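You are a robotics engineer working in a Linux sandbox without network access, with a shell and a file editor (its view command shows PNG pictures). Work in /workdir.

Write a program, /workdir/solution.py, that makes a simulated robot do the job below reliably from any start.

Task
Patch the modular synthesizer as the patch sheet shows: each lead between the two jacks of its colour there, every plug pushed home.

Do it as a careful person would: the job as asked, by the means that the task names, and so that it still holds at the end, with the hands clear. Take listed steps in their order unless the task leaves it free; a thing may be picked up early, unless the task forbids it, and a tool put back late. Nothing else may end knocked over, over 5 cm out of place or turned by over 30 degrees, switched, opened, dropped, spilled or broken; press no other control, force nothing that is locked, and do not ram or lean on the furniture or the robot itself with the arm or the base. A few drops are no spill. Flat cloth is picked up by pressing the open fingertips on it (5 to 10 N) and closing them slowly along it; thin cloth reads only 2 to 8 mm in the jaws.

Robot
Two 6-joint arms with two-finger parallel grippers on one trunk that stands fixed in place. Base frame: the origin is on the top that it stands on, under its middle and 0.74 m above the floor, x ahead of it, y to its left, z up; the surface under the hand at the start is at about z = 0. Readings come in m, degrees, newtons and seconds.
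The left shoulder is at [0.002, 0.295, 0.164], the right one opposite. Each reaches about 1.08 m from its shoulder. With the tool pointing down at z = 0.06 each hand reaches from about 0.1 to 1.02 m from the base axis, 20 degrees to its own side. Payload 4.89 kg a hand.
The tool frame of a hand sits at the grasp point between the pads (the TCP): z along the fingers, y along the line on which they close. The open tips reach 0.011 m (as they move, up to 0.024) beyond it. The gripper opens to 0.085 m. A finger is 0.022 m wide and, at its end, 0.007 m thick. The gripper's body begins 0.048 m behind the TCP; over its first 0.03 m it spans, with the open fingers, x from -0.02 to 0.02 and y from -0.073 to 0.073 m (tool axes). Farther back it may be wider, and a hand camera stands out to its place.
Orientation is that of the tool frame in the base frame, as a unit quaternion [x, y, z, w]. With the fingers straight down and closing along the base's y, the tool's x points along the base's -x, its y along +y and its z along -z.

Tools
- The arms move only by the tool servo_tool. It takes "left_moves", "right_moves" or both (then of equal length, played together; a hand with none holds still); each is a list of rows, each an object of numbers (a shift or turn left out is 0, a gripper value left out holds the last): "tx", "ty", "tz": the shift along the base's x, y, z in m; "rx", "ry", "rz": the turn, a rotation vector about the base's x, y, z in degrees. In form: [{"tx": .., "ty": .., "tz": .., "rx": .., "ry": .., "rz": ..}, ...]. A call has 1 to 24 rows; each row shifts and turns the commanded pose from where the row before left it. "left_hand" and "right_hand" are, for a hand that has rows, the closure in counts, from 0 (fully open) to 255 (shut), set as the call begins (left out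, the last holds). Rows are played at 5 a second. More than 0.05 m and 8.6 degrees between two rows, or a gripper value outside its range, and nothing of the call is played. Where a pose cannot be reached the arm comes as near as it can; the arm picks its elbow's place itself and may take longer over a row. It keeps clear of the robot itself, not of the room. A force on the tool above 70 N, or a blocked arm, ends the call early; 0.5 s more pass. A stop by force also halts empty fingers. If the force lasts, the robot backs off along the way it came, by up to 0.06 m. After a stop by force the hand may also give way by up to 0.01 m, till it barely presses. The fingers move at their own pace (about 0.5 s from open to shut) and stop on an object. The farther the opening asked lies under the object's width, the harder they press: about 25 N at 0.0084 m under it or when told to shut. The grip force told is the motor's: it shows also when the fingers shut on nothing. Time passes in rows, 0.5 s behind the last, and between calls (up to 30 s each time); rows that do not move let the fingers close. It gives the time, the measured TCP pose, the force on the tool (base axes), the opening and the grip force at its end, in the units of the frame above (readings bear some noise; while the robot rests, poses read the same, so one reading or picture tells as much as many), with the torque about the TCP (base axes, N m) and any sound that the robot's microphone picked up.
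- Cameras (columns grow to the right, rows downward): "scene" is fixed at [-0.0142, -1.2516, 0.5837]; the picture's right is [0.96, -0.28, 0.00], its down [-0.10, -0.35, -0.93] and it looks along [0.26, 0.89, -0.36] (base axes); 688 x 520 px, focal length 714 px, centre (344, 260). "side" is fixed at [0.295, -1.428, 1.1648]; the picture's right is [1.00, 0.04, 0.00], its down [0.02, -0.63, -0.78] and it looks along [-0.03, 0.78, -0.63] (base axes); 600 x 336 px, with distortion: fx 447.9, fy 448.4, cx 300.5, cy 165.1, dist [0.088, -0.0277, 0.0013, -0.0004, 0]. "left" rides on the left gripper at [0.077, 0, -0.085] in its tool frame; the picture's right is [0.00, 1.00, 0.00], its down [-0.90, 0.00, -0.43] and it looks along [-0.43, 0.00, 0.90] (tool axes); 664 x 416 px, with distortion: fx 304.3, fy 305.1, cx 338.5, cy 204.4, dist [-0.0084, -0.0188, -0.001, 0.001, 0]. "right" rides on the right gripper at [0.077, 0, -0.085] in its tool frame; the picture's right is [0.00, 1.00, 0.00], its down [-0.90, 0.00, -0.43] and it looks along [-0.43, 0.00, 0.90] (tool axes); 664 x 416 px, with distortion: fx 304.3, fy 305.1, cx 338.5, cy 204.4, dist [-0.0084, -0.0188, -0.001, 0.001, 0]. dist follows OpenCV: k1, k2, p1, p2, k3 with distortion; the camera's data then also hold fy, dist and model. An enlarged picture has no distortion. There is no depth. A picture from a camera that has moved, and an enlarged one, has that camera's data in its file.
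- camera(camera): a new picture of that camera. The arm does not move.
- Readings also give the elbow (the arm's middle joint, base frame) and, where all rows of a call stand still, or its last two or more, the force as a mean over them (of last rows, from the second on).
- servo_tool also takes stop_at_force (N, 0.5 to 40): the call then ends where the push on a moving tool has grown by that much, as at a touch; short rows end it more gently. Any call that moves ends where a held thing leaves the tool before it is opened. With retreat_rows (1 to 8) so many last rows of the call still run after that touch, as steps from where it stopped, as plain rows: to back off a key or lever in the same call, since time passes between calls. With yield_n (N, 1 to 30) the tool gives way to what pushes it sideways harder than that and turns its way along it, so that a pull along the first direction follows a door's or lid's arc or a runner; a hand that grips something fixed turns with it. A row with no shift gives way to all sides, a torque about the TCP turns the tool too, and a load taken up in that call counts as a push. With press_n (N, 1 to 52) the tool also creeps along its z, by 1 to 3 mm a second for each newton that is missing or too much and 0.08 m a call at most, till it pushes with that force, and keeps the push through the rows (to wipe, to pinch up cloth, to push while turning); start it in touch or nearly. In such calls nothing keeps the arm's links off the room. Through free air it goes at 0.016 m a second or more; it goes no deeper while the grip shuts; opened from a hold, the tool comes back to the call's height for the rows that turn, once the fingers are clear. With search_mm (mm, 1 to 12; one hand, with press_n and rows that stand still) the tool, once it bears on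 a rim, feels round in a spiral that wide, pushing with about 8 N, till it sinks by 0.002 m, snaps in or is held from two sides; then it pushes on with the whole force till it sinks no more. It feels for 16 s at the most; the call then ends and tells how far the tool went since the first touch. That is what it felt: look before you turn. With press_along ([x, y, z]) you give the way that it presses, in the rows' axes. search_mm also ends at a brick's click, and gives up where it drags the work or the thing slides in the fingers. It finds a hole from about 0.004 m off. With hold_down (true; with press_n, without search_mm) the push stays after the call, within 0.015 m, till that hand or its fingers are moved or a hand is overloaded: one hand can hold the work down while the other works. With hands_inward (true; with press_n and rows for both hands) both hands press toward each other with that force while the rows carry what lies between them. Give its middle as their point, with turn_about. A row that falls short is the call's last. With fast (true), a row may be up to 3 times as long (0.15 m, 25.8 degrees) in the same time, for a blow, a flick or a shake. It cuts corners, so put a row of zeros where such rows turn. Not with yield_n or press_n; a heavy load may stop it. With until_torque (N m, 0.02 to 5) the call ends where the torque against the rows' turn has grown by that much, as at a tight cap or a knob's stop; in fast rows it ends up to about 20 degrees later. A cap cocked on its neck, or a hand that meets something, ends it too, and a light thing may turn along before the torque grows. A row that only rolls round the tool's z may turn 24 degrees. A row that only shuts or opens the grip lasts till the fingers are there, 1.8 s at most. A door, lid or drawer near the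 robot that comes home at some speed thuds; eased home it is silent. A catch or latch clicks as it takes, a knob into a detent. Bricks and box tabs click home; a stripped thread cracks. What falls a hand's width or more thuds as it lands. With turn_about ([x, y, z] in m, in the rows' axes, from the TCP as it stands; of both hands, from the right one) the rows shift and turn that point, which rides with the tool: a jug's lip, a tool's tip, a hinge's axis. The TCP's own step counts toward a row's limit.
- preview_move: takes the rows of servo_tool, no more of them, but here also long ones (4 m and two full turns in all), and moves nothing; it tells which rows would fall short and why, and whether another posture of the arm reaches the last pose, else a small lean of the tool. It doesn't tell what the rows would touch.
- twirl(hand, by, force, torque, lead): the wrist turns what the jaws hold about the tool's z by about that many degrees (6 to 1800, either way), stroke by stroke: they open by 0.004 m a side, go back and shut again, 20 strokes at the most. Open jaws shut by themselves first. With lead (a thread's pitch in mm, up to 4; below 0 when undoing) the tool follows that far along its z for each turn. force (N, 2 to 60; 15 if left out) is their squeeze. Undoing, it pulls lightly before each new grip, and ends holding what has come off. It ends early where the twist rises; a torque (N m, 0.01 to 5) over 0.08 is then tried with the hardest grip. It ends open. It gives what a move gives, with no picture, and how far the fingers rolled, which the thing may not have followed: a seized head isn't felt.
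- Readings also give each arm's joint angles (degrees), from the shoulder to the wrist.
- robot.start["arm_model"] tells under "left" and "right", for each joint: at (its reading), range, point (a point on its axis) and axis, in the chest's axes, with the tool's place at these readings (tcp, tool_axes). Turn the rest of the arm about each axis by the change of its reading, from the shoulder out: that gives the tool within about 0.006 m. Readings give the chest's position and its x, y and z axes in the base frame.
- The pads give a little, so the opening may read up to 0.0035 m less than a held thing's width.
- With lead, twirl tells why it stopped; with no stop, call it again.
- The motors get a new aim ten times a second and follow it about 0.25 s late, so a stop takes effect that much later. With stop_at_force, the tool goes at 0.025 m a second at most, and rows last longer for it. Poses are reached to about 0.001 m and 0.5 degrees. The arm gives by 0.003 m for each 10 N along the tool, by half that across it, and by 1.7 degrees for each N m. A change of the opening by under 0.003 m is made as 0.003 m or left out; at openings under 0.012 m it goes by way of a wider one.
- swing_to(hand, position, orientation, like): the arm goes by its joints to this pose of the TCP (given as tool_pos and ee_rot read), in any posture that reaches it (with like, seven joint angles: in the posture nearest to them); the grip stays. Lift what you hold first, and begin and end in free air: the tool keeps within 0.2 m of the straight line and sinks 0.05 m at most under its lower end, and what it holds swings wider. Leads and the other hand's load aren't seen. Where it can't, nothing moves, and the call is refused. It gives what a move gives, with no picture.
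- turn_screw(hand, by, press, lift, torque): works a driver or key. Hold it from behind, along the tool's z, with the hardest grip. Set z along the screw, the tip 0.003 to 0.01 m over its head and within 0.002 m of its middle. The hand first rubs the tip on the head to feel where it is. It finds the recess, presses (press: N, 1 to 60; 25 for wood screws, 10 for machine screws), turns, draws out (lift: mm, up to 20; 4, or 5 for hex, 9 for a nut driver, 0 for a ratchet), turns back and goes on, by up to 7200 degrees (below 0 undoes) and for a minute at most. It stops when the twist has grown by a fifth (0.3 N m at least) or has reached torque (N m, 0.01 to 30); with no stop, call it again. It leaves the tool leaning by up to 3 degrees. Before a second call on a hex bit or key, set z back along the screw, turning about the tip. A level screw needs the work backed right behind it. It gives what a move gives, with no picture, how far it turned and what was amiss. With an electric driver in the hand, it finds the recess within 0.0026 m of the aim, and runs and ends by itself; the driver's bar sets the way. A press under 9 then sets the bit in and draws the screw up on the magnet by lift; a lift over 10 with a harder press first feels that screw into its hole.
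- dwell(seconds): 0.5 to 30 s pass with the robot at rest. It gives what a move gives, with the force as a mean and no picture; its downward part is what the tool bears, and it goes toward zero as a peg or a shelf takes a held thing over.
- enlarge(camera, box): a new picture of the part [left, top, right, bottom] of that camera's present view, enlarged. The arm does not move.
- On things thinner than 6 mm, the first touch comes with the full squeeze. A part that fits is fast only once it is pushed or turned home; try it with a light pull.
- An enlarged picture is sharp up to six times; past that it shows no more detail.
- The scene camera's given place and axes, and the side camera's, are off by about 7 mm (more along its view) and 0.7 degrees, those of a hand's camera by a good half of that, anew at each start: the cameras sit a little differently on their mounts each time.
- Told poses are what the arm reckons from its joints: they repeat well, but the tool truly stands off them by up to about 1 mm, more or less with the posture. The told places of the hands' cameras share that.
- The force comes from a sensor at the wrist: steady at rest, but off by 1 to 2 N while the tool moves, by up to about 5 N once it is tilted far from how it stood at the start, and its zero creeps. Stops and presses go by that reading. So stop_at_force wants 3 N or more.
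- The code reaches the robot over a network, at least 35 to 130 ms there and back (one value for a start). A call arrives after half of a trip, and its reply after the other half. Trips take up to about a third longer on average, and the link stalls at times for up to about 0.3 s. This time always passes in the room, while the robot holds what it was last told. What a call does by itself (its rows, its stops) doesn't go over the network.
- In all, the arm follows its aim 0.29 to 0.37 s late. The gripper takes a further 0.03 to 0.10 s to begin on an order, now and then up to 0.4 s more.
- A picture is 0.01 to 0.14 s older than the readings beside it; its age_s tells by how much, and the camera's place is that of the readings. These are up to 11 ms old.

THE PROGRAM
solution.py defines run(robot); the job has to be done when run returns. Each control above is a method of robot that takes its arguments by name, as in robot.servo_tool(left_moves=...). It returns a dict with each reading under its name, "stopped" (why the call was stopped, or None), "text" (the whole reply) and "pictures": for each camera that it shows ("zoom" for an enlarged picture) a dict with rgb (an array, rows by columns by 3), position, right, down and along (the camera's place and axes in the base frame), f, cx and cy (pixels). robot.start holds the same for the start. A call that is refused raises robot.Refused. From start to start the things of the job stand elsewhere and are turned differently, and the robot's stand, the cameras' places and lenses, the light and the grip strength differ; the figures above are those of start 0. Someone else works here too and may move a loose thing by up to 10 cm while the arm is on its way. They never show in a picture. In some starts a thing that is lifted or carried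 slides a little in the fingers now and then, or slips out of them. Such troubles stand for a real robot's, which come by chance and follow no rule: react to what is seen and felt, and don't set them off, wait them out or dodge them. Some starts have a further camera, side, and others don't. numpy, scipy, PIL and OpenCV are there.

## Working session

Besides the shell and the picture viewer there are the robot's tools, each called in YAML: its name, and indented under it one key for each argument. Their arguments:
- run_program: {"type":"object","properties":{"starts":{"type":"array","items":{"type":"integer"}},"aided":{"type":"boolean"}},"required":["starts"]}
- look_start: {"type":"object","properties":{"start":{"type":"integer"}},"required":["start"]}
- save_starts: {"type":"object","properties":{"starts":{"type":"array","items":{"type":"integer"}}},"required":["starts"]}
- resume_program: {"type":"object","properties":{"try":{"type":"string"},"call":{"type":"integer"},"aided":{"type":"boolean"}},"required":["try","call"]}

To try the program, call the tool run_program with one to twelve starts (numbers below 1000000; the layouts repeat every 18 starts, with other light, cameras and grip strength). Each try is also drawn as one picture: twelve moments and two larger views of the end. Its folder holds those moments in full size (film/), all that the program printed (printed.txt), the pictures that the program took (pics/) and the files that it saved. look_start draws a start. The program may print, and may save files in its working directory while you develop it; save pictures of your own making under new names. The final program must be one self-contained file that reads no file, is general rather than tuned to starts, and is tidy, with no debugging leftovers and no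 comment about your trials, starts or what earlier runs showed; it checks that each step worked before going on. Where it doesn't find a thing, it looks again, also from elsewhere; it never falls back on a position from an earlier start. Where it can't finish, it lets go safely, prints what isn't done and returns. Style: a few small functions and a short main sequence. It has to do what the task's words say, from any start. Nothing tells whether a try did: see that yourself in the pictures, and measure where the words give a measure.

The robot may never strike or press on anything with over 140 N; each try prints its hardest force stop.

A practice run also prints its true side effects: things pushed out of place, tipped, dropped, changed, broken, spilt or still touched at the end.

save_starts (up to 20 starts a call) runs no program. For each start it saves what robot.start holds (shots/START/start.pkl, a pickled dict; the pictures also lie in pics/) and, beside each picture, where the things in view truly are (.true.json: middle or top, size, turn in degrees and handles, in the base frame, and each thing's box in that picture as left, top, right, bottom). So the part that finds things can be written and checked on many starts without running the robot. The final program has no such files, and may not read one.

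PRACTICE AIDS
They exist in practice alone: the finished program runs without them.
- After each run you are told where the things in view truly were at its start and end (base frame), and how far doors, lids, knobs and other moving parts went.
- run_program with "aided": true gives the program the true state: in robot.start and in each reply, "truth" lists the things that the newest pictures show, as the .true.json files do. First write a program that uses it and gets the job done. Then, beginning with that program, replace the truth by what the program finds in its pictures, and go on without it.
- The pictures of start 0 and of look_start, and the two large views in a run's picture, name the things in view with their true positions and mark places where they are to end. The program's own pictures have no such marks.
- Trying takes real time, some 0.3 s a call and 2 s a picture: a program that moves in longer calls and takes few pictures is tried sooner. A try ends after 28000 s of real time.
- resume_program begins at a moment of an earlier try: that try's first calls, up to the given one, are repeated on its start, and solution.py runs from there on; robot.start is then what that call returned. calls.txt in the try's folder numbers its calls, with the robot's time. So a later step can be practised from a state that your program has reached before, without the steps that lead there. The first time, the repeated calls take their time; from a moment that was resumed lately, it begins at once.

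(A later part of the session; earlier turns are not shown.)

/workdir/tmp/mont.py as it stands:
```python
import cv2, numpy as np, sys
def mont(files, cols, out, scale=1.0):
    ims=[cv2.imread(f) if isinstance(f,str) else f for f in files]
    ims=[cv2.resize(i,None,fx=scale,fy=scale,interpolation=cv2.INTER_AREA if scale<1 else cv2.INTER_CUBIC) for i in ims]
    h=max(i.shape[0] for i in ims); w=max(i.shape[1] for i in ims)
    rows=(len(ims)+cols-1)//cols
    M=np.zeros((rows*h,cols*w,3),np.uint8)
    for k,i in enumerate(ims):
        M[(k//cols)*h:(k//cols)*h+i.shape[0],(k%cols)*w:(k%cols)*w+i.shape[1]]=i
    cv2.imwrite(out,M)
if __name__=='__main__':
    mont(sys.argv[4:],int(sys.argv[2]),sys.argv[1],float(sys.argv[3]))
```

```bash
cd /workdir && cat src/20_view.py src/30_plugs.py
```

```text
# ---------------------------------------------------------------- pictures

class View:
    """A picture with its camera; mount is the camera's shift and turn from where it is told to be."""

    def __init__(self, picture, mount, white):
        self.picture, self.rgb, self.white = picture, picture["rgb"], white
        left, _, right = np.linalg.svd([picture["right"], picture["down"], picture["along"]])
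        self.told = left @ right
        self.focal = np.array([picture["f"], picture.get("fy", picture["f"])])
        self.centre = np.array([picture["cx"], picture["cy"]]) - 0.5
        self.lens = np.asarray(picture.get("dist", np.zeros(5)), float)
        self.set_mount(mount)

    def set_mount(self, mount):
        self.eye = self.picture["position"] + mount[:3] @ self.told
        self.axes = Rotation.from_rotvec(mount[3:]).as_matrix() @ self.told

    def depth(self, points):
        return (points - self.eye) @ self.axes[2]

    def scale(self, points):
        """Pixels to the metre at these points."""
        return self.focal[0] / np.maximum(self.depth(points), 1e-3)

    def project(self, points):
        local = (points - self.eye) @ self.axes.T
        x, y = (np.clip(local[..., k] / np.maximum(local[..., 2], 1e-3), -2, 2) for k in (0, 1))
        k1, k2, p1, p2, k3 = self.lens
        square = np.minimum(x * x + y * y, 2)
        gain = 1 + square * (k1 + square * (k2 + square * k3))
        bent = [x * gain + 2 * p1 * x * y + p2 * (square + 2 * x * x),
                y * gain + p1 * (square + 2 * y * y) + 2 * p2 * x * y]
        return np.stack(bent, -1) * self.focal + self.centre

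    def shows(self, points):
        pixels = self.project(points)
        return np.all((pixels > 1) & (pixels < np.array(self.rgb.shape[1::-1]) - 2), axis=-1)

    def sample(self, points, image):
        return pick(image, self.project(points))

    def grey(self):
        return self.rgb.astype(np.float32).mean(2)

    def hue(self):
        logs = np.log(cv2.GaussianBlur(self.rgb.astype(np.float32), (0, 0), 0.7) + 6)
        return logs[..., :2] - logs[..., 1:] - np.float32(self.white)

    def mask(self, colour, near):
        """From 0 to 1, how surely each pixel has this colour; glints on things near that point are filled."""
        def off(hue):
            return np.hypot(self.hue[..., 0] - hue[0], self.hue[..., 1] - hue[1])

        rivals = [hue for name, hue in HUES.items() if name != colour] + DULL_HUES
        sure = np.clip(0.5 + (np.min([off(hue) for hue in rivals], 0) - off(HUES[colour])) / 0.2, 0, 1)
        size = 2 * int(0.0013 * self.scale(near)) + 1
        return cv2.morphologyEx(sure, cv2.MORPH_CLOSE, cv2.getStructuringElement(cv2.MORPH_ELLIPSE, (size, size)))


def pick(image, pixels):
    """An image's values at the given pixels, zero outside it."""
    flat = pixels.reshape(-1, 2).astype(np.float32)
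    padded = np.vstack([flat, np.zeros((-len(flat) % 256, 2), np.float32)]).reshape(-1, 256, 2)
    values = cv2.remap(image, padded, None, cv2.INTER_LINEAR)
    return values.reshape(-1, *image.shape[2:])[:len(flat)].reshape(pixels.shape[:-1] + image.shape[2:])


@functools.lru_cache(maxsize=None)
def panel_pattern(step):
    """The panel's print in shades of grey: dark strips, knobs and jacks."""
    uv = Plane(np.zeros(3), X, Y).grid(0.3, 0.124, step / 2)[..., :2]
    pattern = np.full(uv.shape[:2], 0.7, np.float32)
    pattern[(np.abs((uv[..., 0] + 0.03) % 0.06 - 0.03) < 0.0278) & (np.abs(uv[..., 1] + 0.0376) < 0.0154)] = 0.28
    for centres, radius, shade in ((KNOBS, 0.008, 0.22), (JACKS, RING, 0.48)):
        for centre in centres:
            pattern[np.linalg.norm(uv - centre, axis=2) < radius] = shade
    return cv2.GaussianBlur(pattern, (0, 0), 1.2)[::2, ::2].copy()


def match_panel(view, planes, width, height, step):
    """How well the panel's print is seen at best in any of the planes, and that plane set on it."""
    pattern = panel_pattern(step)
    smooth = cv2.GaussianBlur(view.grey, (0, 0), 0.4 * step * view.scale(planes[0].middle)) - view.grey.mean()
    grain = np.random.default_rng(0).standard_normal((500, 500), np.float32)
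    best = (-1.0, None)
    for plane in planes:
        grid = plane.grid(width, height, step)
        flat = view.sample(grid, smooth) + grain[:grid.shape[0], :grid.shape[1]]
        _, score, _, (column, row) = cv2.minMaxLoc(cv2.matchTemplate(flat, pattern, cv2.TM_CCOEFF_NORMED))
        if score > best[0]:
            best = score, plane.moved(grid[row + pattern.shape[0] // 2, column + pattern.shape[1] // 2])
    return best


def heading_of(plane):
    return np.arctan2(plane.right[1], plane.right[0]) + np.pi / 2


def find_panel(view):
    planes = [panel_plane((0.33, 0, PANEL_HEIGHT), heading) for heading in np.radians(np.arange(-40, 41, 2))]
    score, rough = match_panel(view, planes, 0.9, 0.6, 0.002)
    planes = [panel_plane(rough.middle, heading_of(rough) + more) for more in np.radians(np.arange(-2, 2, 0.5))]
    return match_panel(view, planes, 0.32, 0.14, 0.001) if score > 0.4 else (score, None)


def find_sheet(view, panel):
    score, sheet = 0, sheet_plane(panel.at((0, 0.23)) + (SHEET_HEIGHT - PANEL_HEIGHT) * UP, heading_of(panel))
    for reach, degrees, width, step in ((0.1, 20, 0.7, 0.003), (0.02, 4, 0.36, 0.002), (0.004, 1, 0.33, 0.001)):
        middle, heading = sheet.middle * (1, 1, 0) + SHEET_HEIGHT * UP, heading_of(sheet)
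        planes = [sheet_plane(middle + level(heading) * reach * a, heading + np.radians(degrees) * b)
                  for a, b in itertools.product(np.linspace(-1, 1, 11), np.linspace(-1, 1, 9))]
        score, sheet = match_panel(view, planes, width, width - 0.18, step)
    return score, sheet


def find_rings(view, panel, reach=0.0045):
    """The numbers of the jacks whose rings are seen near their places, and the rings' pixels."""
    step = 0.0002
    offsets = Plane(np.zeros(3), X, Y).grid(0.0128, 0.0128, step)[..., :2]
    rim = np.exp(-0.5 * ((np.linalg.norm(offsets, axis=2) - RING) / 0.0004) ** 2).astype(np.float32)
    outward = (unit(offsets) * rim[..., None]).astype(np.float32)
    numbers, pixels = [], []
    for number, place in enumerate(panel.at(JACKS)):
        grid = panel.moved(place).grid(0.0128 + 2 * reach, 0.0128 + 2 * reach, step)
        if not view.shows(grid[::len(grid) - 1, ::len(grid) - 1]).all():
            continue
        flat = cv2.GaussianBlur(view.sample(grid, view.grey), (0, 0), 1.5)
        slope = np.stack(np.gradient(flat)[::-1], -1) * (1 if number >= 10 else -1)
        size = np.linalg.norm(slope, axis=2, keepdims=True)
        slope = (slope / np.sqrt(size + 1e-3)).astype(np.float32)
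        fit = cv2.matchTemplate(slope, outward, cv2.TM_CCORR)
        total = cv2.matchTemplate(np.sqrt(size).astype(np.float32), rim, cv2.TM_CCORR)
        _, peak, _, (column, row) = cv2.minMaxLoc(fit)
        if peak > 0.8 * total[row, column] and 0 < min(row, column) and max(row, column) < len(fit) - 1:
            shift = [(a - c) / (2 * (a - 2 * b + c)) for a, b, c in
                     (fit[row, column - 1:column + 2], fit[row - 1:row + 2, column])]
            uv = (np.array([column, row]) + shift - len(fit) // 2) * step
            numbers.append(number)
            pixels.append(view.project(panel.moved(place).at(uv)))
    return numbers, np.array(pixels)


def adjust(panel, sightings):
    """The panel's pose and both cameras' mounts that explain the sightings (side, view, rings) best."""
    def unpack(x):
        return panel_plane(x[:3], x[3]), {1: x[4:10], -1: x[10:16]}, x[16:].reshape(-1, 3)

    def misfit(x):
        plane, mounts, wobble = unpack(x)
        parts = [wobble.ravel() / 0.0004, [(x[2] - PANEL_HEIGHT) / 0.001]]
        parts += [mount / np.repeat([0.004, 0.008], 3) for mount in mounts.values()]
        for (side, view, (numbers, pixels)), shift in zip(sightings, wobble):
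            view.set_mount(mounts[side])
            places = plane.at(JACKS[numbers]) + shift
            parts.append(((view.project(places) - pixels) / view.scale(places)[:, None]).ravel() / 0.0002)
        return np.concatenate(parts)

    start = np.r_[panel.middle, heading_of(panel), np.zeros(12 + 3 * len(sightings))]
    return unpack(least_squares(misfit, start, loss="soft_l1", f_scale=2.0, x_scale=0.001).x)[:2]



def print_hue(view, panel):
    """The mean hue of the panel's light print."""
    grid = panel.moved(panel.at((0, 0.008))).grid(0.29, 0.04, 0.002)
    grid = grid[view.shows(grid)]
    grey = view.sample(grid, view.grey)
    return view.sample(grid, view.hue)[grey > 0.8 * np.median(grey)].mean(0) + view.white


def read_sheet(view, sheet):
    """For each colour on the sheet its two jacks, or None if the picture leaves a doubt."""
    shares = []
    for colour in HUES:
        mask = view.mask(colour, sheet.middle)
        shares.append([cv2.blur(view.sample(sheet.moved(place).grid(0.014, 0.014, 0.0005), mask), (13, 13))
                       [6:-6, 6:-6].max() for place in sheet.at(JACKS)])
    shares = np.array(shares)
    marked = (shares > 0.7) & (shares == shares.max(0))
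    patch = {colour: list(np.flatnonzero(row)) for colour, row in zip(HUES, marked) if row.any()}
    clear = view.shows(sheet.at(JACKS)).all() and patch and all(len(jacks) == 2 for jacks in patch.values())
    return patch if clear else None


# ---------------------------------------------------------------- plugs in pictures

# Where a plug has its colour (weight above 0) and where not: mm behind its face, mm aside, weight.
PROBES = np.array([(s, t, 1 / 21) for s in (2, 7, 13, 19, 24) for t in (-3.8, 0, 3.8)]
                  + [(s, 0, 2 / 21) for s in (29, 34, 39)]
                  + [(s, t, -1 / 20) for s in (2, 7, 13, 19, 24) for t in (-7.5, 7.5)]
                  + [(s, t, -1 / 20) for s in (32, 37) for t in (-5.5, 5.5)]
                  + [(s, t, -2 / 20) for s, t in ((-3.5, -3.5), (-3.5, 3.5), (-8, 0))]) * (0.001, 0.001, 1)


def pointing(elevations, step):
    """Directions all round at each of the elevations, about that many degrees apart."""
    return np.array([level(heading) * np.cos(rise) + UP * np.sin(rise) for rise in np.radians(elevations)
                     for heading in np.linspace(0, 2 * np.pi, int(360 * np.cos(rise) / step) + 2)[1:]])


def likeness(views, masks, faces, axes):
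    """How much each of these plugs looks like what the masks show, 1 at best."""
    total = 0
    for view, mask in zip(views, masks):
        aside = unit(np.cross(axes, faces - view.eye))
        points = faces[:, None] - PROBES[:, :1] * axes[:, None] + PROBES[:, 1:2] * aside[:, None]
        total = total + view.sample(points, mask) @ PROBES[:, 2]
    return total / len(views)


def contour(view, plug):
    """Points on the barrel's outline as the view has it, and the way outward at each."""
    face, axis = plug
    sight = face - BARREL / 2 * axis - view.eye
    aside = unit(cross(axis, sight))
    bulge = -np.sign(axis @ sight) * cross(aside, axis)
    points = [(face - s * axis + RADIUS * way, way)
              for s in np.linspace(0.002, BARREL - 0.002, 10) for way in (aside, -aside)]
    points += [(face + RADIUS * (np.sin(a) * aside + np.cos(a) * bulge), axis) for a in np.linspace(-1.1, 1.1, 12)]
    return np.array(points).transpose(1, 0, 2)


def edges(view, mask, plug, reach):
    """For each point of the contour the nearby edge's pixel, the way across it, and whether there is one."""
    points, outward = contour(view, plug)
    pixels, scale = view.project(points), view.scale(plug.face)
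    across = unit(view.project(points + 0.001 * outward) - pixels)
    offsets = np.arange(-round(2 * reach * scale) - 4, round(2 * reach * scale) + 5) / 2
    lines = pixels[:, None] + offsets[:, None] * across[:, None]
    shades = pick(cv2.GaussianBlur(view.rgb.astype(np.float32), (0, 0), 0.8), lines)
    wide = max(2.0, 0.0005 * scale) * across[:, None]
    fall = pick(mask, lines - wide) - pick(mask, lines + wide)
    slope = np.linalg.norm(np.gradient(shades, axis=1), axis=2)
    best = np.clip((slope * (fall > 0.4)).argmax(1), 1, len(offsets) - 2)
    rows = np.arange(len(points))
    close = np.abs(offsets - offsets[best][:, None]) < wide.std() * 2.2
    weights = np.maximum(slope - 0.6 * slope[rows, best][:, None], 0) * close + 1e-9
    found = pixels + across * ((weights @ offsets) / weights.sum(1))[:, None]
    return found, across, fall[rows, best] > 0.4


def refine(views, masks, plug, doubt):
    """The plug set on the edges in the pictures; doubt is how far off its place may be."""
    axes = frame(plug.axis, X if abs(plug.axis[0]) < 0.7 else Y)

    def varied(x):
        return Plug(plug.face + x[:3], unit(plug.axis + axes[:, :2] @ x[3:] * 20))

    def misfit(x):
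        parts = [x[:3] / doubt, x[3:] / 0.01]
        for view, (found, across, seen) in zip(views, sightings):
            off = ((view.project(contour(view, varied(x))[0]) - found) * across).sum(1)
            parts.append(off[seen] / (0.3 + 0.00005 * len(views) ** 2 * view.scale(plug.face) / 2))
        return np.concatenate(parts)

    x = np.zeros(5)
    for reach in (0.0025, 0.0012, 0.0006):
        sightings = [edges(view, mask, varied(x), reach) for view, mask in zip(views, masks)]
        x = least_squares(misfit, x, loss="soft_l1", x_scale=0.001, max_nfev=15).x
    return varied(x)


def find_plugs(views, colour, places, directions, doubt=0.003, least=0.62):
    """The plugs of a colour that lie at any of the places, the likeliest first."""
    masks = [view.mask(colour, places.mean(0)) for view in views]
    thickness = np.min([view.sample(places, cv2.distanceTransform(np.uint8(mask > 0.5), cv2.DIST_L2, 5))
                        / view.scale(places) for view, mask in zip(views, masks)], 0)
    axes = np.repeat(directions, 11, 0)
    ahead = axes * np.tile(np.linspace(0.003, BARREL - 0.003, 11), len(directions))[:, None]
    found = []
    for _ in range(10):
        if thickness.max() < 0.0033:
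            break
        seed = places[thickness.argmax()]
        best = likeness(views, masks, seed + ahead, axes).argmax()
        plug = refine(views, masks, Plug(seed + ahead[best], axes[best]), doubt)
        score = likeness(views, masks, plug.face[None], plug.axis[None])[0]
        thickness[np.linalg.norm(places - seed, axis=1) < 0.009] = 0
        if score > least:
            found.append((score, plug))
            thickness[rod_gaps(places, np.r_[plug.face, plug.face - SLEEVE * plug.axis, 0.01][None])[:, 0] < 0] = 0
    return [plug for _, plug in sorted(found, key=lambda entry: -entry[0])]


def slide_of(view, colour, plug):
    """How far a plug is seen ahead of where it should be along its axis, or None."""
    aside = unit(cross(plug.axis, view.eye - plug.face))
    rim = [plug.face + RADIUS * (np.sin(a) * aside + np.cos(a) * cross(aside, plug.axis))
           for a in np.linspace(-0.6, 0.6, 7)]
    slides = np.arange(-0.012, 0.012, 0.0001)
    shown = view.sample(rim + slides[:, None, None] * plug.axis, view.mask(colour, plug.face)).mean(1)
    fall = np.convolve(shown, np.repeat([-1, 0, 1], [20, 1, 20]) / 20, "valid")
    return slides[20 + fall.argmax()] if fall.max() > 0.5 else None


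def clutter(view, plug):
    """The share of the desk beside a plug, where the fingers go, that is covered by leads."""
    spots = [plug.face - s * plug.axis + t * unit(cross(UP, plug.axis))
             for s in np.arange(0.002, 0.03, 0.002) for t in np.r_[-0.02:-0.007:0.002, 0.008:0.021:0.002]]
    return sum(view.sample(np.array(spots), view.mask(colour, plug.face)).mean() for colour in HUES)
```

```bash
cd /workdir && cat src/40_arm.py src/50_survey.py
```

```text
# ---------------------------------------------------------------- an arm

def counts(opening):
    return int(round(np.clip(253 - opening * 2850, 0, 255))) if opening > 0 else 255


def arm_rods(side, joints, opening):
    """An arm with its hand as rods."""
    (place, axes), rods = forward(side, joints)
    hand = hand_balls(opening)
    centres = place + hand[:, :3] @ axes.T
    fingers = [*(place - 0.02 * axes[:, 2]), *(place + 0.02 * axes[:, 2]), opening / 2 + 0.014]
    return np.vstack([rods, np.column_stack([centres, centres, hand[:, 3]]), fingers])


def play(rows, **options):
    """One call with rows for one arm or both; returns why it was stopped, or None."""
    for arm, moves in rows.items():
        options[arm.name + "_moves"] = [dict(zip(("tx", "ty", "tz", "rx", "ry", "rz"), map(float, row)))
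                                        for row in moves]
    reply = arm.robot.servo_tool(**options)
    for each in (arm, arm.other):
        each.read(reply)
    return reply["stopped"]


def glide(paths, pace=1.0, **options):
    """Takes each arm through its poses, all together and with a soft start and stop."""
    paths = {arm: [arm.pose, *poses] for arm, poses in paths.items()}
    legs = np.max([[length(np.divide(span(a, b), (0.048, 8.4))) for a, b in zip(poses, poses[1:])]
                   for poses in paths.values()], 0)
    marks = np.r_[0, np.cumsum(legs * 1.6 / pace + 1e-6)]
    calls = int(marks[-1] / 23) + 1
    for call in range(calls):
        eased = (1 - np.cos(np.linspace(0, np.pi, int(marks[-1] / calls) + 3))) / 2
        stages = np.interp((call + eased) / calls * marks[-1], marks, np.arange(len(marks))).clip(0, len(legs) - 1e-9)
        rows = {}
        for arm, poses in paths.items():
            way = [part_way(poses[int(stage)], poses[int(stage) + 1], stage % 1) for stage in stages]
            rows[arm] = [change(a, b) for a, b in zip(way, way[1:])]
        stopped = play(rows, **options)
        if stopped:
            raise Trouble(f"a move was stopped ({stopped})")
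    for arm, poses in paths.items():
        distance, degrees = span(arm.pose, poses[-1])
        if distance > 0.01 or degrees > 3:
            raise Trouble(f"the {arm.name} arm fell short")


class Arm:
    """One arm with its hand and camera; held is the pose in the hand of a plug that is fit to be set in."""

    def __init__(self, robot, side, room):
        self.robot, self.side, self.room = robot, side, room
        self.name = "left" if side > 0 else "right"
        self.mount, self.white = np.zeros(6), np.zeros(2)
        self.other = self.held = None
        self.gripping = False
        self.read(robot.start)

    def read(self, reply):
        self.pose = (np.array(reply[self.name + "_tool_pos"]),
                     Rotation.from_quat(reply[self.name + "_ee_rot"]).as_matrix())
        self.joints = np.delete(reply[self.name + "_joint angles"], 2)
        self.opening = reply[self.name + "_grip_width"]
        self.force = np.array(reply[self.name + "_ft_force"])
        self.told = reply["text"]
        self.rods = arm_rods(self.side, self.joints, round(self.opening, 2))

    @property
    def holds(self):
        return self.gripping and self.opening > 0.002

    # --- what is free

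    def gap(self, joints, opening, travelling=False, but=None, other=None):
        """The least room, beyond the margins, between the arm in this posture and anything else."""
        room = self.room
        (place, axes), rods = forward(self.side, joints)
        tips = place + finger_points(opening) @ axes.T
        hand = hand_balls(opening)
        hand = np.column_stack([place + hand[:, :3] @ axes.T, hand[:, 3]])
        links = link_balls(rods[3:]) + (0, 0, 0, 0.012)
        balls = np.vstack([hand, links])
        solids = room.hard + (room.soft if travelling else [])
        fixed = np.vstack([room.rods, room.plug_rods(but)])
        robot = np.vstack([self.other.rods if other is None else other, room.MAST, rods[:2]])
        return min(solid_gap(tips, 0, solids), solid_gap(balls[:, :3], balls[:, 3], solids + room.clutter),
                   rod_gaps(tips, fixed).min(), rod_gaps(tips[::7], robot).min() - 0.02,
                   (rod_gaps(hand[:, :3], fixed).min(1) - hand[:, 3]).min(),
                   (rod_gaps(balls[:, :3], robot).min(1) - balls[:, 3]).min() - 0.015,
                   (rod_gaps(hand[:, :3], rods[2:5]).min(1) - hand[:, 3]).min() - 0.01,
                   (rod_gaps(links[:, :3], rods[2:3]).min(1) - links[:, 3]).reshape(7, -1)[:, 3:].min())

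    def posture(self, pose, opening, travelling=False, **which):
        """The joints for a pose that is in reach and free, or None."""
        joints = inverse(self.side, pose)
        margin = 0.008 if travelling else 0.0
        return joints if joints is not None and self.gap(joints, opening, travelling, **which) > margin else None

    def can_follow(self, poses, opening, **which):
        """Whether the arm gets from each of the poses to the next in a straight line."""
        last = inverse(self.side, poses[0])
        for start, end in zip(poses, poses[1:]):
            for share in np.linspace(0, 1, int(length(np.divide(span(start, end), (0.012, 6)))) + 2)[1:]:
                joints = self.posture(part_way(start, end, share), opening, **which)
                if joints is None or last is None or np.abs(joints - last).max() > 40:
                    return False
                last = joints
        return True

    def route(self, goal, opening):
        """Postures that lead through free air to the goal, or None."""
        def steps(a, b):
            return np.linspace(a, b, int(np.abs(b - a).max() / 3) + 2)[1:]

        def free(a, b):
            least = min(0.005, self.gap(a, opening, True) - 0.003)
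            return all(self.gap(joints, opening, True) > least for joints in steps(a, b))

        def raised(joints, by):
            higher = inverse(self.side, shifted(forward(self.side, joints)[0], by * UP))
            return joints if higher is None else higher

        start = self.joints
        random = np.random.default_rng(0)
        ways = [[]] + [[raised(start, by), raised(goal, by)] for by in (0.05, 0.12, 0.2)]
        ways += [[raised(start, 0.05), via, raised(goal, 0.05)] for via in
                 np.clip(random.normal((start + goal + PARKED) / 3, 22, (80, 6)), *JOINT_RANGE.T)]
        for way in ways:
            legs = list(zip([start] + way, way + [goal]))
            if all(free(a, b) for a, b in legs):
                return [joints for a, b in legs for joints in steps(a, b)]
        return None

    # --- moving

    def go(self, *poses, pace=0.5):
        for pose in poses:
            glide({self: [pose]}, pace)

    def creep(self, pose, force):
        """Goes slowly toward a pose; returns whether that force stopped it."""
        count = min(int(span(self.pose, pose)[0] / 0.003) + 1, 24)
        return bool(play({self: [change(self.pose, pose) / count] * count}, stop_at_force=force))

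    def open(self, opening):
        self.gripping, self.held = False, None
        play({self: np.zeros((2, 6))}, **{self.name + "_hand": counts(opening)})

    def shut(self):
        self.open(0.0)
        self.gripping = True

    def travel(self, goal, opening=0.0):
        """Goes by the joints through free air to a posture."""
        if goal is None:
            raise Trouble(f"the {self.name} arm has no free posture")
        if np.abs(goal - self.joints).max() > 0.5 or not self.holds and abs(self.opening - opening) > 0.004:
            way = self.route(goal, max(opening, round(self.opening, 2)))
            if way is None:
                raise Trouble(f"the {self.name} arm finds no free way")
            self.gripping = self.holds
            glide({self: [forward(self.side, joints)[0] for joints in way[:-1]] + [forward(self.side, goal)[0]]},
                  0.7 if self.holds else 1.0, **{self.name + "_hand": counts(0.0 if self.holds else opening)})

    def park(self):
        self.travel(PARKED)

    # --- looking

    def viewpoint(self, eye, target, heading=None):
        """The nearest free posture that sets the camera at eye with the target clear of the fingers."""
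        postures = []
        for towards in [heading] if heading is not None else np.radians(np.arange(0, 360, 30)):
            axes = frame(target - eye, level(towards + np.pi / 2)) @ frame(SIGHT, Y).T
            postures.append(self.posture((eye - axes @ EYE, axes), 0.0, travelling=True))
        postures = [joints for joints in postures if joints is not None]
        return min(postures, key=lambda joints: np.abs(joints - self.joints).max(), default=None)

    def view(self, around=None):
        """A new picture, enlarged on the given points if there are any."""
        if around is None:
            return View(self.robot.camera(camera=self.name)["pictures"][self.name], self.mount, self.white)
        place, axes = self.pose
        whole = self.robot.start["pictures"][self.name]
        size = np.array(whole["rgb"].shape[1::-1])
        along = axes @ unit([-0.43, 0, 0.9026])
        here = View({**whole, "position": place + axes @ EYE, "right": axes[:, 1],
                     "down": cross(along, axes[:, 1]), "along": along}, self.mount, self.white)
        pixels = here.project(np.reshape(around, (-1, 3))).clip(0, size)
        half = size * np.clip((np.ptp(pixels, axis=0) / size).max(), 1 / 6, 1) / 2
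        middle = np.clip((pixels.min(0) + pixels.max(0)) / 2, half, size - half)
        box = [int(round(edge)) for edge in np.r_[middle - half, middle + half]]
        return View(self.robot.enlarge(camera=self.name, box=box)["pictures"]["zoom"], self.mount, self.white)

    def look(self, eye, target, around=None, heading=None):
        """A picture of the target from eye, with the other arm parked; None if the camera cannot get there."""
        self.other.park()
        joints = self.viewpoint(np.asarray(eye, float), np.asarray(target, float), heading)
        if joints is None:
            return None
        self.travel(joints)
        return self.view(around)


# ---------------------------------------------------------------- the survey

def outline(plane, half):
    return plane.at(np.array([(-1, -1), (1, -1), (1, 1), (-1, 1)]) * half)


def wake(robot):
    """The two arms, raised and drawn back."""
    room = Room()
    arms = [Arm(robot, side, room) for side in (1, -1)]
    arms[0].other, arms[1].other = arms[::-1]
    for arm in arms:
        place, axes = arm.pose
        above = np.r_[place[:2], max(place[2], 0.42)]
        arm.go((above, axes), (np.r_[min(place[0], 0.42), above[1:]], axes), pace=1.0)
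    return arms, room


def locate_panel(arms):
    for arm, (x, y) in itertools.product(arms, ((0.3, 0.0), (0.3, 0.12), (0.3, -0.12), (0.38, 0.0))):
        view = arm.look((x, y, 0.48), (x, y, 0), heading=0.0)
        score, panel = find_panel(view) if view else (0, None)
        if score > 0.6:
            return panel
    raise Trouble("the synthesizer is not in sight")


def sheet_sightings(arms, panel):
    """The sheet's plane and the arm that sees it, from one place after another."""
    heading = heading_of(panel)
    wide = sheet_plane(panel.at((0, 0.23)) + (SHEET_HEIGHT - PANEL_HEIGHT) * UP, heading)
    for arm, u in itertools.product(arms, (0.0, -0.1, 0.1)):
        view = arm.look(panel.at((u, -0.06)) + 0.35 * UP, wide.middle, outline(wide, (0.28, 0.12)), heading)
        score, sheet = find_sheet(view, panel) if view else (0, None)
        if score > 0.6:
            yield sheet, arm
    raise Trouble("the patch sheet cannot be read")


def calibrate(arms, room):
    """Looks at the jacks from several sides, and so finds the panel and the cameras' mounts exactly."""
    panel, sightings = room.panel, []
    target = panel.at((0, -0.022))
    for arm in arms:
        hues = []
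        for u, v, high, heading in ((0, 0, 0.2, 0), (0.03, -0.03, 0.23, 75), (0.12, -0.08, 0.2, 35),
                                    (0, -0.13, 0.14, 0), (-0.12, -0.08, 0.2, -35), (-0.03, -0.03, 0.23, -75),
                                    (0.06, 0, 0.28, 40), (-0.06, 0, 0.28, -40), (0, -0.05, 0.3, 0)):
            view = len(hues) < 5 and arm.look(panel.at((u * arm.side, v)) + high * UP, target,
                                              outline(panel.moved(target), (0.15, 0.035)),
                                              heading_of(panel) + np.radians(heading * arm.side))
            if view:
                seen = match_panel(view, [panel], 0.33, 0.15, 0.001)[1]
                rings = find_rings(view, seen)
                if len(rings[0]) >= 8:
                    sightings.append((arm.side, view, rings))
                    hues.append(print_hue(view, seen))
        if len(hues) < 3:
            raise Trouble(f"the {arm.name} camera does not see the jacks")
        arm.white = np.median(hues, 0)
    room.panel, mounts = adjust(panel, sightings)
    for arm in arms:
        arm.mount = mounts[arm.side]


def survey(arms, room):
    """Finds the panel and the sheet; returns each lead's colour with its left and right jack."""
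    room.panel = locate_panel(arms)
    room.build()
    room.sheet, _ = next(sheet_sightings(arms, room.panel))
    room.build()
    calibrate(arms, room)
    for room.sheet, arm in sheet_sightings(arms[::-1], room.panel):
        room.build()
        view = arm.view(outline(room.sheet, (0.165, 0.08)))
        patch = read_sheet(view, match_panel(view, [room.sheet], 0.33, 0.15, 0.001)[1])
        if patch:
            return {colour: sorted(jacks, key=lambda jack: JACKS[jack, 0]) for colour, jacks in patch.items()}
```

```bash
cd /workdir && cat src/60_work.py src/dev.py x/e5.py mk.sh
```

```text
# ---------------------------------------------------------------- a lead from the desk

def rough_places(arms, room, colour):
    """Places that look like a plug of this colour, in one part of the desk after another."""
    parts = [(0.17, 0.24), (0.44, 0.28), (0.17, -0.22), (0.44, -0.26), (0.2, 0.0), (0.3, 0.5), (0.3, -0.45)]
    for x_off, (x, u) in itertools.product((0.0, 0.07), parts):
        target = np.array([x + x_off, room.panel.middle[1] - u, RADIUS])
        places = lattice(target - (0.17, 0.22, 0), target + (0.17, 0.22, 0), 0.0015)
        for arm in sorted(arms, key=lambda arm: -arm.side * target[1]):
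            view = arm.look((0.6 * target[0] + 0.12, target[1], 0.42), target, corners(places), 0.0)
            if view:
                places = places[~room.hides(view.eye, places)]
                for plug in find_plugs([view], colour, places, pointing([0], 10), 0.0002, 0.5)[:3]:
                    yield plug.face - BARREL / 2 * plug.axis, arm
                break


def lying_plugs(arm, colour, near):
    """The plugs of this colour around a place, seen from three sides; the freest first."""
    places = lattice((*(near[:2] - 0.06), 0.0055), (*(near[:2] + 0.06), 0.095), 0.0025)
    views = []
    for heading in np.radians([180, 60, -60, 120, -120, 0, 150, -150]):
        view = len(views) < 3 and arm.look(near + 0.08 * level(heading) + 0.27 * UP, near,
                                           corners(places[places[:, 2] < 0.04]))
        views += [view] if view else []
    plugs = find_plugs(views, colour, places, pointing([-45, -30, -15, 0, 15, 30, 45], 12)) if len(views) > 1 else []
    return sorted(plugs, key=lambda plug: round(min(clutter(view, plug) for view in views) / 0.04))


def from_above(plug, lean, way):
    """The pose that takes a lying plug across its barrel, with the fingertips just above what it lies on."""
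    closing = unit(cross(UP, plug.axis))
    axes = frame(turn(closing, lean) @ cross(closing, plug.axis), way * closing)
    lowest = max((np.array([-PAD_HALF, 0, PAD_TIP]), np.array([PAD_HALF, 0, PAD_TIP])),
                 key=lambda corner: -(axes @ corner)[2]) if lean else PAD_TIP * UP
    return plug.face - 0.015 * plug.axis - (0.0035 + 0.00004 * abs(lean)) * UP - axes @ lowest, axes


def plan_pick(arms, plugs):
    for lean, plug, opening in itertools.product((0, 15, -15, 30, -30), plugs, (0.024, 0.018)):
        options = []
        for arm, way in itertools.product(arms, (1, -1)):
            grasp = from_above(plug, lean, way)
            others = arm_rods(-arm.side, PARKED, 0.0)
            start = arm.posture(drawn_back(grasp, 0.09), opening, other=others)
            if start is not None and arm.can_follow([drawn_back(grasp, 0.09), grasp, shifted(grasp, 0.2 * UP)],
                                                    opening, other=others):
                options.append((abs(start[5]) - 1000 * arm.side * grasp[0][1], arm, way))
        if options:
            _, arm, way = min(options, key=lambda option: option[0])
            return arm, plug, lean, way, opening
    return None


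def pick_up(arms, room, colour):
    """Finds the lead and lifts it by one of its plugs."""
    for near, looker in rough_places(arms, room, colour):
        plan = plan_pick(arms, lying_plugs(looker, colour, near))
        if plan:
            break
    else:
        raise Trouble(f"no {colour} plug is seen where it can be taken")
    arm, plug, lean, way, opening = plan
    arm.other.park()
    arm.travel(inverse(arm.side, drawn_back(from_above(plug, lean, way), 0.09)), opening)
    arm.go(drawn_back(from_above(plug, lean, way), 0.04))
    middle = plug.face - BARREL / 2 * plug.axis
    places = lattice(middle - (0.012, 0.012, 0), middle + (0.012, 0.012, 0), 0.001)
    again = find_plugs([arm.view(corners(places) * 2.5 - 1.5 * middle)], colour, places, plug.axis[None],
                       np.array([0.003, 0.003, 0.0001]))
    if not again or length(again[0].face - plug.face) > 0.004:
        raise Trouble(f"the {colour} plug no longer lies where it did")
    grasp = from_above(plug, lean, way)
    arm.go(drawn_back(grasp, 0.014))
    arm.creep(grasp, 7)
    arm.shut()
    if not 0.006 < arm.opening < 0.0135:
        arm.open(opening)
        raise Trouble(f"the {colour} plug was not caught")
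    lift(arm, 0.45)


def lift(arm, height):
    """Goes straight up, as near to that height as the arm can."""
    for rise in np.arange(height - arm.pose[0][2], 0.005, -0.02):
        if arm.can_follow([shifted(arm.pose, min(rise, 0.04) * UP), shifted(arm.pose, rise * UP)], 0.012):
            return arm.go(shifted(arm.pose, rise * UP), pace=0.7)


# ---------------------------------------------------------------- from hand to hand

HIGH, HANG, LOW = 0.44, 0.255, 0.14


def outward(arm, degrees=50):
    """The heading toward the arm's own side, that many degrees round from straight ahead."""
    return np.radians(degrees) * arm.side


def station(room, height):
    """Where leads are handed over: between the arms, in front of the synthesizer."""
    return np.array([np.clip(room.panel.middle[0] - 0.1, 0.2, 0.25), 0.0, height])


def station_pose(arm, height, aside):
    return holding(arm.held or BY_BARREL, station(arm.room, height) + aside * arm.side * Y, outward(arm))


def check_hold(arm, colour):
    """Sees how the plug sits between the fingers; returns whether it can be set in as it is."""
    held, arm.held = arm.held, None
    if held and 0.009 < arm.opening < 0.013:
        plug = in_room(arm.pose, held)
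        slide = slide_of(arm.view([plug.face + 0.018 * plug.axis, plug.face - 0.03 * plug.axis]), colour, plug)
        if slide is not None and -0.003 < (held.face - BY_BARREL.face) @ SLANT + slide < 0.007:
            arm.held = Plug(held.face + slide * held.axis, held.axis)
    return arm.held is not None


def hanging_plug(arm, colour, near, reach, distance, turns):
    """The plug that hangs within reach of a place, seen from that distance and those sides; or None."""
    places = lattice(near - reach, near + reach + (0, 0, 0.02), 0.003)
    views = []
    for degrees in turns:
        heading = outward(arm, degrees)
        joints = arm.posture(holding(BY_BARREL, near + distance * level(heading), heading), 0.04)
        if joints is not None and len(views) < 2:
            arm.travel(joints, 0.04)
            views.append(arm.view([near - (reach + 0.005) * UP, near + (reach + 0.035) * UP]))
    plugs = find_plugs(views, colour, places, pointing([-90, -80, -68, -55], 12)) if len(views) == 2 else []
    return plugs[0] if plugs else None


def take_hanging(arm, colour):
    """Takes the plug that hangs from the other hand."""
    for rise in (0.0, 0.08):
        near = station(arm.room, HIGH - HANG + rise) - 0.02 * X
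        plug = hanging_plug(arm, colour, near, 0.09, 0.13, (30, 65, 45, 80, 15))
        plug = plug and hanging_plug(arm, colour, plug.face, 0.02, 0.05, (72, 30, 60, 15))
        if plug:
            break
    else:
        raise Trouble(f"the {colour} plug is not seen hanging")
    grasp = holding(BY_BARREL, plug.face, outward(arm), plug.axis)
    way = [shifted(grasp, 0.04 * level(outward(arm))), grasp]
    if not arm.can_follow([arm.pose] + way, 0.04):
        raise Trouble(f"the hanging {colour} plug is out of reach")
    arm.go(*way, pace=0.4)
    taken = in_hand(arm.pose, plug)
    arm.shut()
    arm.held = Plug(taken.face * (1, 0, 1), unit(taken.axis * (1, 0, 1)))
    if not check_hold(arm, colour):
        arm.open(0.04)
        arm.go(way[0])
        raise Trouble(f"the hanging {colour} plug was not caught well")


def both_free(paths):
    """Whether the two arms can go through their poses together."""
    legs = {arm: list(zip([arm.pose] + poses, poses)) for arm, poses in paths.items()}
    for leg, share in itertools.product(range(min(map(len, legs.values()))), np.linspace(1, 0.1, 10)):
        joints = {arm: inverse(arm.side, part_way(*legs[arm][leg], share)) for arm in paths}
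        if any(posture is None for posture in joints.values()) or any(
                arm.gap(joints[arm], 0.012, other=arm_rods(-arm.side, joints[arm.other], 0.012)) < 0 for arm in paths):
            return False
    return True


def move_both(paths):
    if not both_free(paths):
        raise Trouble("the two arms have no free way")
    glide(paths, 0.6)


def share_lead(holder, colour):
    """Passes the lead from hand to hand until each has one of its plugs pin down."""
    holder.travel(holder.posture(station_pose(holder, HIGH, 0.04), 0.012))
    for _ in range(3):
        taker = holder.other
        take_hanging(taker, colour)
        if check_hold(holder, colour):
            return
        move_both({taker: [station_pose(taker, HIGH - HANG / 2, 0.06), station_pose(taker, HIGH, 0.04)],
                   holder: [station_pose(holder, HIGH - HANG / 2, 0.06), station_pose(holder, HIGH - 0.2, 0.04)]})
        holder.open(0.04)
        holder.go(shifted(holder.pose, 0.08 * level(outward(holder))))
        holder = taker
    raise Trouble(f"the {colour} plugs do not stay put in the hands")


# ---------------------------------------------------------------- into the jacks

HOVER = 0.065


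def has_room(arm, jack, heading, held, **which):
    """Whether the hand can set a plug into this jack from that heading, push it home and leave."""
    place = arm.room.jack(jack)
    hover, set_in = (holding(held, place + rise * UP, heading) for rise in (HOVER, 0.003))
    over, home = (holding(BY_SHOULDER, place + rise * UP, heading) for rise in (0.007, 0.0))
    return (arm.can_follow([hover, set_in], 0.011, but=jack, **which)
            and arm.can_follow([set_in, over, home, drawn_back(home, 0.06)], 0.018, but=jack, **which))


def headings(arm, jack, held, **which):
    """The headings that leave the hand room at this jack, the best first."""
    tried = (outward(arm, degrees) for degrees in (135, 150, 120, 165, 105, 180, 90, 195, 75, 210, 60, 225, 45))
    return (heading for heading in tried if has_room(arm, jack, heading, held, **which))


def plan_approach(first, jack):
    """Paths that take one hand over its jack, and the other along to where it can wait."""
    second, place = first.other, first.room.jack(jack)
    for heading in headings(first, jack, first.held, other=arm_rods(second.side, PARKED, 0.0)):
        for degrees, aside, ahead in itertools.product((75, 50, 100, 125, 30), (0.12, 0.16, 0.08), (0.08, 0.11, 0.05)):
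            wait = holding(second.held, np.r_[place[:2], LOW] - ahead * X + aside * second.side * Y,
                           outward(second, degrees))
            paths = {first: [station_pose(first, LOW + 0.04, 0.07), holding(first.held, place + HOVER * UP, heading)],
                     second: [station_pose(second, LOW + 0.04, 0.07), wait]}
            if both_free(paths) and has_room(first, jack, heading, first.held,
                                             other=arm_rods(second.side, inverse(second.side, wait), 0.012)):
                return paths
    raise Trouble(f"the hands have no room at jack {jack}")


def plan_jack(arm, jack):
    for heading in headings(arm, jack, arm.held):
        if arm.can_follow([arm.pose, holding(arm.held, arm.room.jack(jack) + HOVER * UP, heading)], 0.011):
            return heading
    raise Trouble(f"the {arm.name} hand has no room at jack {jack}")


def set_in(arm, jack, colour):
    """Finds the jack's hole with the pin; returns the heading of the hand, which still holds the plug."""
    place = arm.room.jack(jack)
    for _ in range(3):
        heading = plan_jack(arm, jack)
        arm.go(holding(arm.held, place + HOVER * UP, heading))
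        if not check_hold(arm, colour):
            raise Trouble(f"the {colour} plug has slid in the {arm.name} hand")
        arm.go(holding(arm.held, place + (PIN + 0.004) * UP, heading), pace=0.3)
        play({arm: np.zeros((4, 6))}, press_n=11, search_mm=4, press_along=[0, 0, -1])
        face = in_room(arm.pose, arm.held).face - place
        if face[2] < 0.008 and length(face[:2]) < 0.006:
            return heading
        arm.go(shifted(arm.pose, 0.04 * UP))
    raise Trouble(f"the {colour} plug does not find jack {jack}")


def push_home(arm, jack, heading):
    """Lets go of the barrel and pushes the plug home by its shoulder."""
    face = in_room(arm.pose, arm.held).face
    arm.open(0.018)
    over = holding(BY_SHOULDER, face + 0.0025 * UP, heading)
    arm.go(shifted(arm.pose, (over[0] - arm.pose[0])[2] * UP), over, pace=0.2)
    arm.shut()
    home = holding(BY_SHOULDER, np.r_[face[:2], arm.room.panel.middle[2]], heading)
    pressed = 0.004 < arm.opening < 0.0095 and arm.creep(shifted(home, -0.016 * UP), 26)
    left = (arm.pose[0] - home[0])[2]
    arm.go(over, pace=0.2)
    arm.open(0.018)
    arm.go(drawn_back(arm.pose, 0.06), pace=0.3)
    if not pressed or abs(left) > 0.0025:
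        raise Trouble(f"the plug in jack {jack} did not go home")


def patch_lead(arms, room, colour, jacks):
    if not any(arm.holds for arm in arms):
        pick_up(arms, room, colour)
    share_lead(next(arm for arm in arms if arm.holds), colour)
    turns = sorted(zip(arms, jacks), key=lambda pair: pair[1])
    glide(plan_approach(*turns[0]), 0.6)
    for arm, jack in turns:
        heading = set_in(arm, jack, colour)
        room.plugged[jack] = colour
        push_home(arm, jack, heading)
        lift(arm, 0.22)
        arm.park()


# ================= dev only
import pickle, time, inspect
np.set_printoptions(precision=4, suppress=True, linewidth=200)
LOG = []
STATE = {}
LAST = {}
class Spy:
    def __init__(self, robot):
        self._r = robot; self.n = 0; self.Refused = robot.Refused; self.start = robot.start
    def __getattr__(self, name):
        f = getattr(self._r, name)
        def call(**kw):
            self.n += 1
            r = f(**kw)
            LAST['truth'] = r.get('truth'); LAST['n'] = self.n; LAST['t'] = r.get('time_s', LAST.get('t'))
            extra = [l for l in r['text'].splitlines() if l.startswith('heard') or 'went since' in l]
            if r.get('stopped') or extra: say('  call', name, [k for k in kw if not k.endswith('moves')], (r.get('stopped') or '')[:110], extra)
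            return r
        return call
def say(*a):
    print(f"[{LAST.get('n')} t{LAST.get('t')} p{len(LOG)}]", *a)
def _wrap():
    plain = Arm.view
    def view(self, around=None):
        v = plain(self, around)
        tag = '/'.join([f.function for f in inspect.stack(0)[1:5] if f.function not in ('look', 'wrapped', '<lambda>')][:2])
        ok, jpg = cv2.imencode('.png', v.rgb)
        LOG.append(dict(tag=tag, cam=self.name, pic={k: x for k, x in v.picture.items() if k != 'rgb'}, png=jpg, mount=self.mount.copy(), white=self.white.copy(),
                        tool=self.pose, opening=self.opening, truth=LAST.get('truth'), n=LAST.get('n'), t=LAST.get('t')))
        v.index = len(LOG) - 1
        return v
    Arm.view = view
    fp = find_plugs
    def find(views, colour, places, directions, *a, **k):
        r = fp(views, colour, places, directions, *a, **k)
        masks = [v.mask(colour, places.mean(0)) for v in views]
        sc = [float(likeness(views, masks, p.face[None], p.axis[None])[0]) for p in r]
        STATE.setdefault('finds', []).append(dict(views=[v.index for v in views], colour=colour, low=places.min(0), high=places.max(0), places=places if len(places) < 2000 else None, directions=directions, a=a, k=k, plugs=[tuple(p) for p in r], caller=inspect.stack(0)[1].function))
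        out = []
        for p, s in zip(r, sc):
            tr = [t['centre'] for t in (LOG[views[-1].index]['truth'] or []) if t['name'] == colour + ' plug']
            c = p.face - 0.0105 * p.axis
            err = min((np.array(t) - c for t in tr), key=length) * 1000 if tr else None
            out.append(f"{s:.2f} {p.face} {np.round(p.axis, 2)}" + (f" err {np.round(err, 1)}" if tr else ''))
        say(' find', inspect.stack(0)[1].function, colour, out)
        return r
    globals()['find_plugs'] = find
    def trace(name, after=None):
        f = globals()[name]
        def wrapped(*a, **k):
            try:
                r = f(*a, **k)
            except Trouble as e:
                say(name, 'TROUBLE', e); raise
            say(name, *(after(r, *a) if after else ()))
            return r
        globals()[name] = wrapped
    def hold(r, arm, c):
        h = arm.held
        tr = [np.array(t['centre']) for t in (LOG[-1]['truth'] or []) if t['name'] == c + ' plug']
        tr = [np.round((in_hand(arm.pose, Plug(t, UP)).face - (h or BY_BARREL).face + 0.0105 * SLANT) @ frame(SLANT, Y) * 1000, 1) for t in tr if length(t - arm.pose[0]) < 0.06]
        return 'true-held(n,y,a)', tr, arm.name, r, round(arm.opening, 4), h and (np.round((h.face - BY_BARREL.face) * 1000, 1), round(np.degrees(np.arctan2(h.axis[0], h.axis[2])), 1), round(np.degrees(h.axis[1]), 1))
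    trace('check_hold', hold)
    trace('plan_pick', lambda r, *a: (r and (r[0].name, r[1].face, r[2:]),))
    trace('pick_up'); trace('share_lead'); trace('plan_jack', lambda r, *a: (round(np.degrees(r)),))
    trace('set_in', lambda r, arm, jack, c: (arm.name, jack, np.round((in_room(arm.pose, arm.held).face - arm.room.jack(jack)) * 1000, 1)))
    trace('push_home'); trace('survey', lambda r, arms, room: (r, room.panel.middle, room.sheet.middle))
    cr = Arm.creep
    def creep(self, pose, force):
        r = cr(self, pose, force)
        say(' creep', self.name, r, 'rest mm', np.round((self.pose[0] - pose[0]) * 1000, 1), 'F', self.force, 'w', self.opening)
        return r
    Arm.creep = creep
_wrap()
def plane_dict(p):
    return None if p is None else (p.middle, p.right, p.up)
def dump(room=None):
    if room is not None: STATE.update(panel=plane_dict(room.panel), sheet=plane_dict(room.sheet))
    pickle.dump(dict(log=LOG, **STATE), open('log.pkl', 'wb'))
def run(robot):
    t=time.process_time()
    arms,room=wake(Spy(robot))
    try:
        patch=survey(arms,room)
        for colour in sorted(patch,key=lambda c:-JACKS[patch[c][0],0])[:2]:
            patch_lead(arms,room,colour,patch[colour])
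    except Trouble as e:
        print('TROUBLE',e)
    finally:
        dump(room); print('cpu',time.process_time()-t)
#!/bin/bash
# usage: mk.sh [extra files]; builds solution.py from src parts + dev + extras
cd /workdir
cat src/[0-9]*.py > tmp/lib_now.py
cat src/[0-9]*.py "$@" > solution.py
```

```bash
cd /workdir && cat runs/014_start0/printed.txt | cut -c1-260 && ls runs/014_start0 runs/014_start0/film && cat x/show.py x/fit.py | head -80
```

```text
[34 t64.0 p14] survey {'red': [np.int64(0), np.int64(12)], 'yellow': [np.int64(1), np.int64(16)], 'orange': [np.int64(6), np.int64(19)], 'purple': [np.int64(15), np.int64(7)], 'blue': [np.int64(2), np.int64(14)], 'green': [np.int64(4), np.int64(18)]} [ 0.368  
[36 t70.0 p15]  find rough_places orange []
[38 t72.5 p16]  find rough_places orange []
[41 t78.2 p17]  find rough_places orange []
[43 t80.9 p18]  find rough_places orange ['1.00 [0.3779 0.1549 0.0055] [-0.38 -0.91  0.14] err [ 0.1 -0.5  2. ]', '0.99 [0.3408 0.1687 0.0055] [-0.39 -0.92 -0.01] err [ 0.1 -0.4  0.4]']
[49 t89.2 p21]  find lying_plugs orange ['1.00 [0.3412 0.1686 0.0052] [-0.37 -0.93 -0.04] err [-0.1 -0.3  0.4]', '1.00 [0.378  0.1542 0.0058] [-0.37 -0.93 -0.02] err [0.1 0.1 0. ]']
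[49 t89.2 p21] plan_pick ('left', array([0.3412, 0.1686, 0.0052]), (0, -1, 0.024))
[53 t99.5 p22]  find pick_up orange ['0.97 [0.34   0.1688 0.0052] [-0.36 -0.93 -0.01] err [ 1.2 -0.6  0.7]']
[55 t102.8 p22]  creep left False rest mm [-0.5  0.1 -0.4] F [ 0.5 -0.7  0.4] w 0.0229
[57 t109.4 p22] pick_up
[65 t135.1 p24]  find hanging_plug orange ['1.00 [ 0.2106 -0.0078  0.1792] [-0.01  0.09 -1.  ] err [-2.7  0.7  2.3]']
[69 t140.1 p26]  find hanging_plug orange ['1.00 [ 0.2097 -0.0072  0.1792] [-0.01  0.09 -1.  ] err [-1.8  0.1  2.3]']
[73 t146.4 p27] check_hold true-held(n,y,a) [array([-1.5,  0.1, -1.7])] right True 0.0109 (array([-0.5,  0. ,  0.1]), np.float64(34.9), np.float64(0.0))
[73 t146.4 p27] check_hold true-held(n,y,a) [array([ 7.2, -0.1, -0.5])] left False 0.0109 None
[80 t158.8 p29]  find hanging_plug orange []
[84 t164.3 p31]  find hanging_plug orange ['0.95 [0.2458 0.0008 0.2233] [ 0.19 -0.05 -0.98] err [1.2 1.7 1.4]']
[88 t169.5 p33]  find hanging_plug orange ['0.86 [0.2468 0.0031 0.2238] [ 0.21 -0.   -0.98] err [ 0.4 -0.1  0.9]']
[92 t176.4 p34] check_hold true-held(n,y,a) [array([-3.4, -0.4,  1.3])] left True 0.0109 (array([-1.2,  0. , -1.7]), np.float64(35.0), np.float64(0.0))
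[93 t176.4 p35] check_hold true-held(n,y,a) [array([-1.1, -0.2, -2. ])] right True 0.0109 (array([-0.5,  0. ,  0.1]), np.float64(34.9), np.float64(0.0))
[93 t176.4 p35] share_lead
[95 t187.9 p35] plan_jack 135
[97 t189.1 p36] check_hold true-held(n,y,a) [array([-3.3, -0.7,  0.8])] left True 0.0109 (array([-0.6,  0. , -0.8]), np.float64(35.0), np.float64(0.0))
[99 t206.2 p36]   call servo_tool ['press_n', 'search_mm', 'press_along'] stopped in row 4 (left hand): it sank and bears again, or is held from two sides; the commanded pose is now th ['the left tool went since the first touch: [-0.0039, 0.003, -0.0109]']
[99 t206.2 p36] set_in left 6 [-3.5  2.3  4.1]
[104 t214.5 p36]   call servo_tool ['stop_at_force'] stopped in row 8 (left hand): the force on the tool changed by as much as was asked; the commanded pose now li ['heard: snap']
[104 t214.5 p36]  creep left True rest mm [ 0.5 -1.2 14.6] F [ 1.2  1.2 -1.1] w 0.0073
[107 t220.0 p36] push_home
[109 t223.4 p36]   call servo_tool ['left_hand'] stopped in row 6 (left hand): the held thing left the tool; the commanded pose is now the measured one []
TROUBLE a move was stopped (stopped in row 6 (left hand): the held thing left the tool; the commanded pose is now the measured one)
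cpu 11.676310637999999
runs/014_start0:
calls.txt
film
film.png
log.pkl
pics
printed.txt
solution.py

runs/014_start0/film:
00_0s.png
01_15s.png
02_34s.png
03_50s.png
04_70s.png
05_81s.png
06_100s.png
07_119s.png
08_143s.png
09_162s.png
10_206s.png
11_223s.png
"""show.py RUN COLS SCALE [idx-expr]; RUN = 'last' or folder (or its name under runs/)"""
import pickle,sys,cv2,glob,os
import numpy as np
sys.path.insert(0,'/workdir/tmp')
from mont import mont
def load(d):
    if d=='last': d=sorted(glob.glob('/workdir/runs/*'))[-1]
    if not os.path.exists(d): d='/workdir/runs/'+d
    D=pickle.load(open(d+'/log.pkl','rb'))
    for e in D['log']:
        e['pic']['rgb']=cv2.imdecode(e['png'],cv2.IMREAD_COLOR)
    return D
if __name__=='__main__':
    L=load(sys.argv[1])['log']
    idx=range(len(L)) if len(sys.argv)<5 else eval(sys.argv[4])
    ims=[]
    for i in [k for k in idx if k<len(L)]:
        im=L[i]['pic']['rgb'][...,::-1].copy()
        if L[i]["pic"]["down"][2]>0.3: im=im[::-1,::-1]
        im=im.copy(); cv2.putText(im,f"{i} {L[i]['tag'][:34]}",(5,22),0,0.8,(0,255,255),2); ims.append(im)
    print(len(L))
    mont(ims,int(sys.argv[2]),'/workdir/tmp/a.png',float(sys.argv[3]))
"""fit.py RUN COLS SCALE "[find indices]" : draws the fits"""
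import sys; sys.path[:0]=['/workdir/tmp','/workdir/x']
from lib_now import *
from show import load
from mont import mont
D=load(sys.argv[1]); L=D['log']
ims=[]
for k in eval(sys.argv[4]):
    f=D['finds'][k]
    for i in f['views']:
        e=L[i]; v=View(e['pic'],e['mount'],e['white'])
        im=v.rgb[...,::-1].copy(); m=v.mask(f['colour'],(f['low']+f['high'])/2)
        for p in f['plugs'][:2]:
            p=Plug(*p)
            for q in v.project(contour(v,p)[0]): cv2.circle(im,tuple(np.int32(np.round(q*16))),14,(255,0,0),-1,cv2.LINE_AA,4)
            fo,ac,se=edges(v,m,p,0.0012)
            for q in fo[se]: cv2.circle(im,tuple(np.int32(np.round(q*16))),12,(0,255,0),-1,cv2.LINE_AA,4)
        if e["pic"]["down"][2]>0.3: im=im[::-1,::-1].copy()
        cv2.putText(im,f"{i} {f['caller']}",(5,22),0,0.7,(0,255,255),2)
        ims.append(im)
mont(ims,int(sys.argv[2]),'/workdir/tmp/a.png',float(sys.argv[3]))
```

```bash
cd /workdir && python x/show.py last 3 0.7 "[25,26,27,32,33,34,35,36]"
```

```text
36
```

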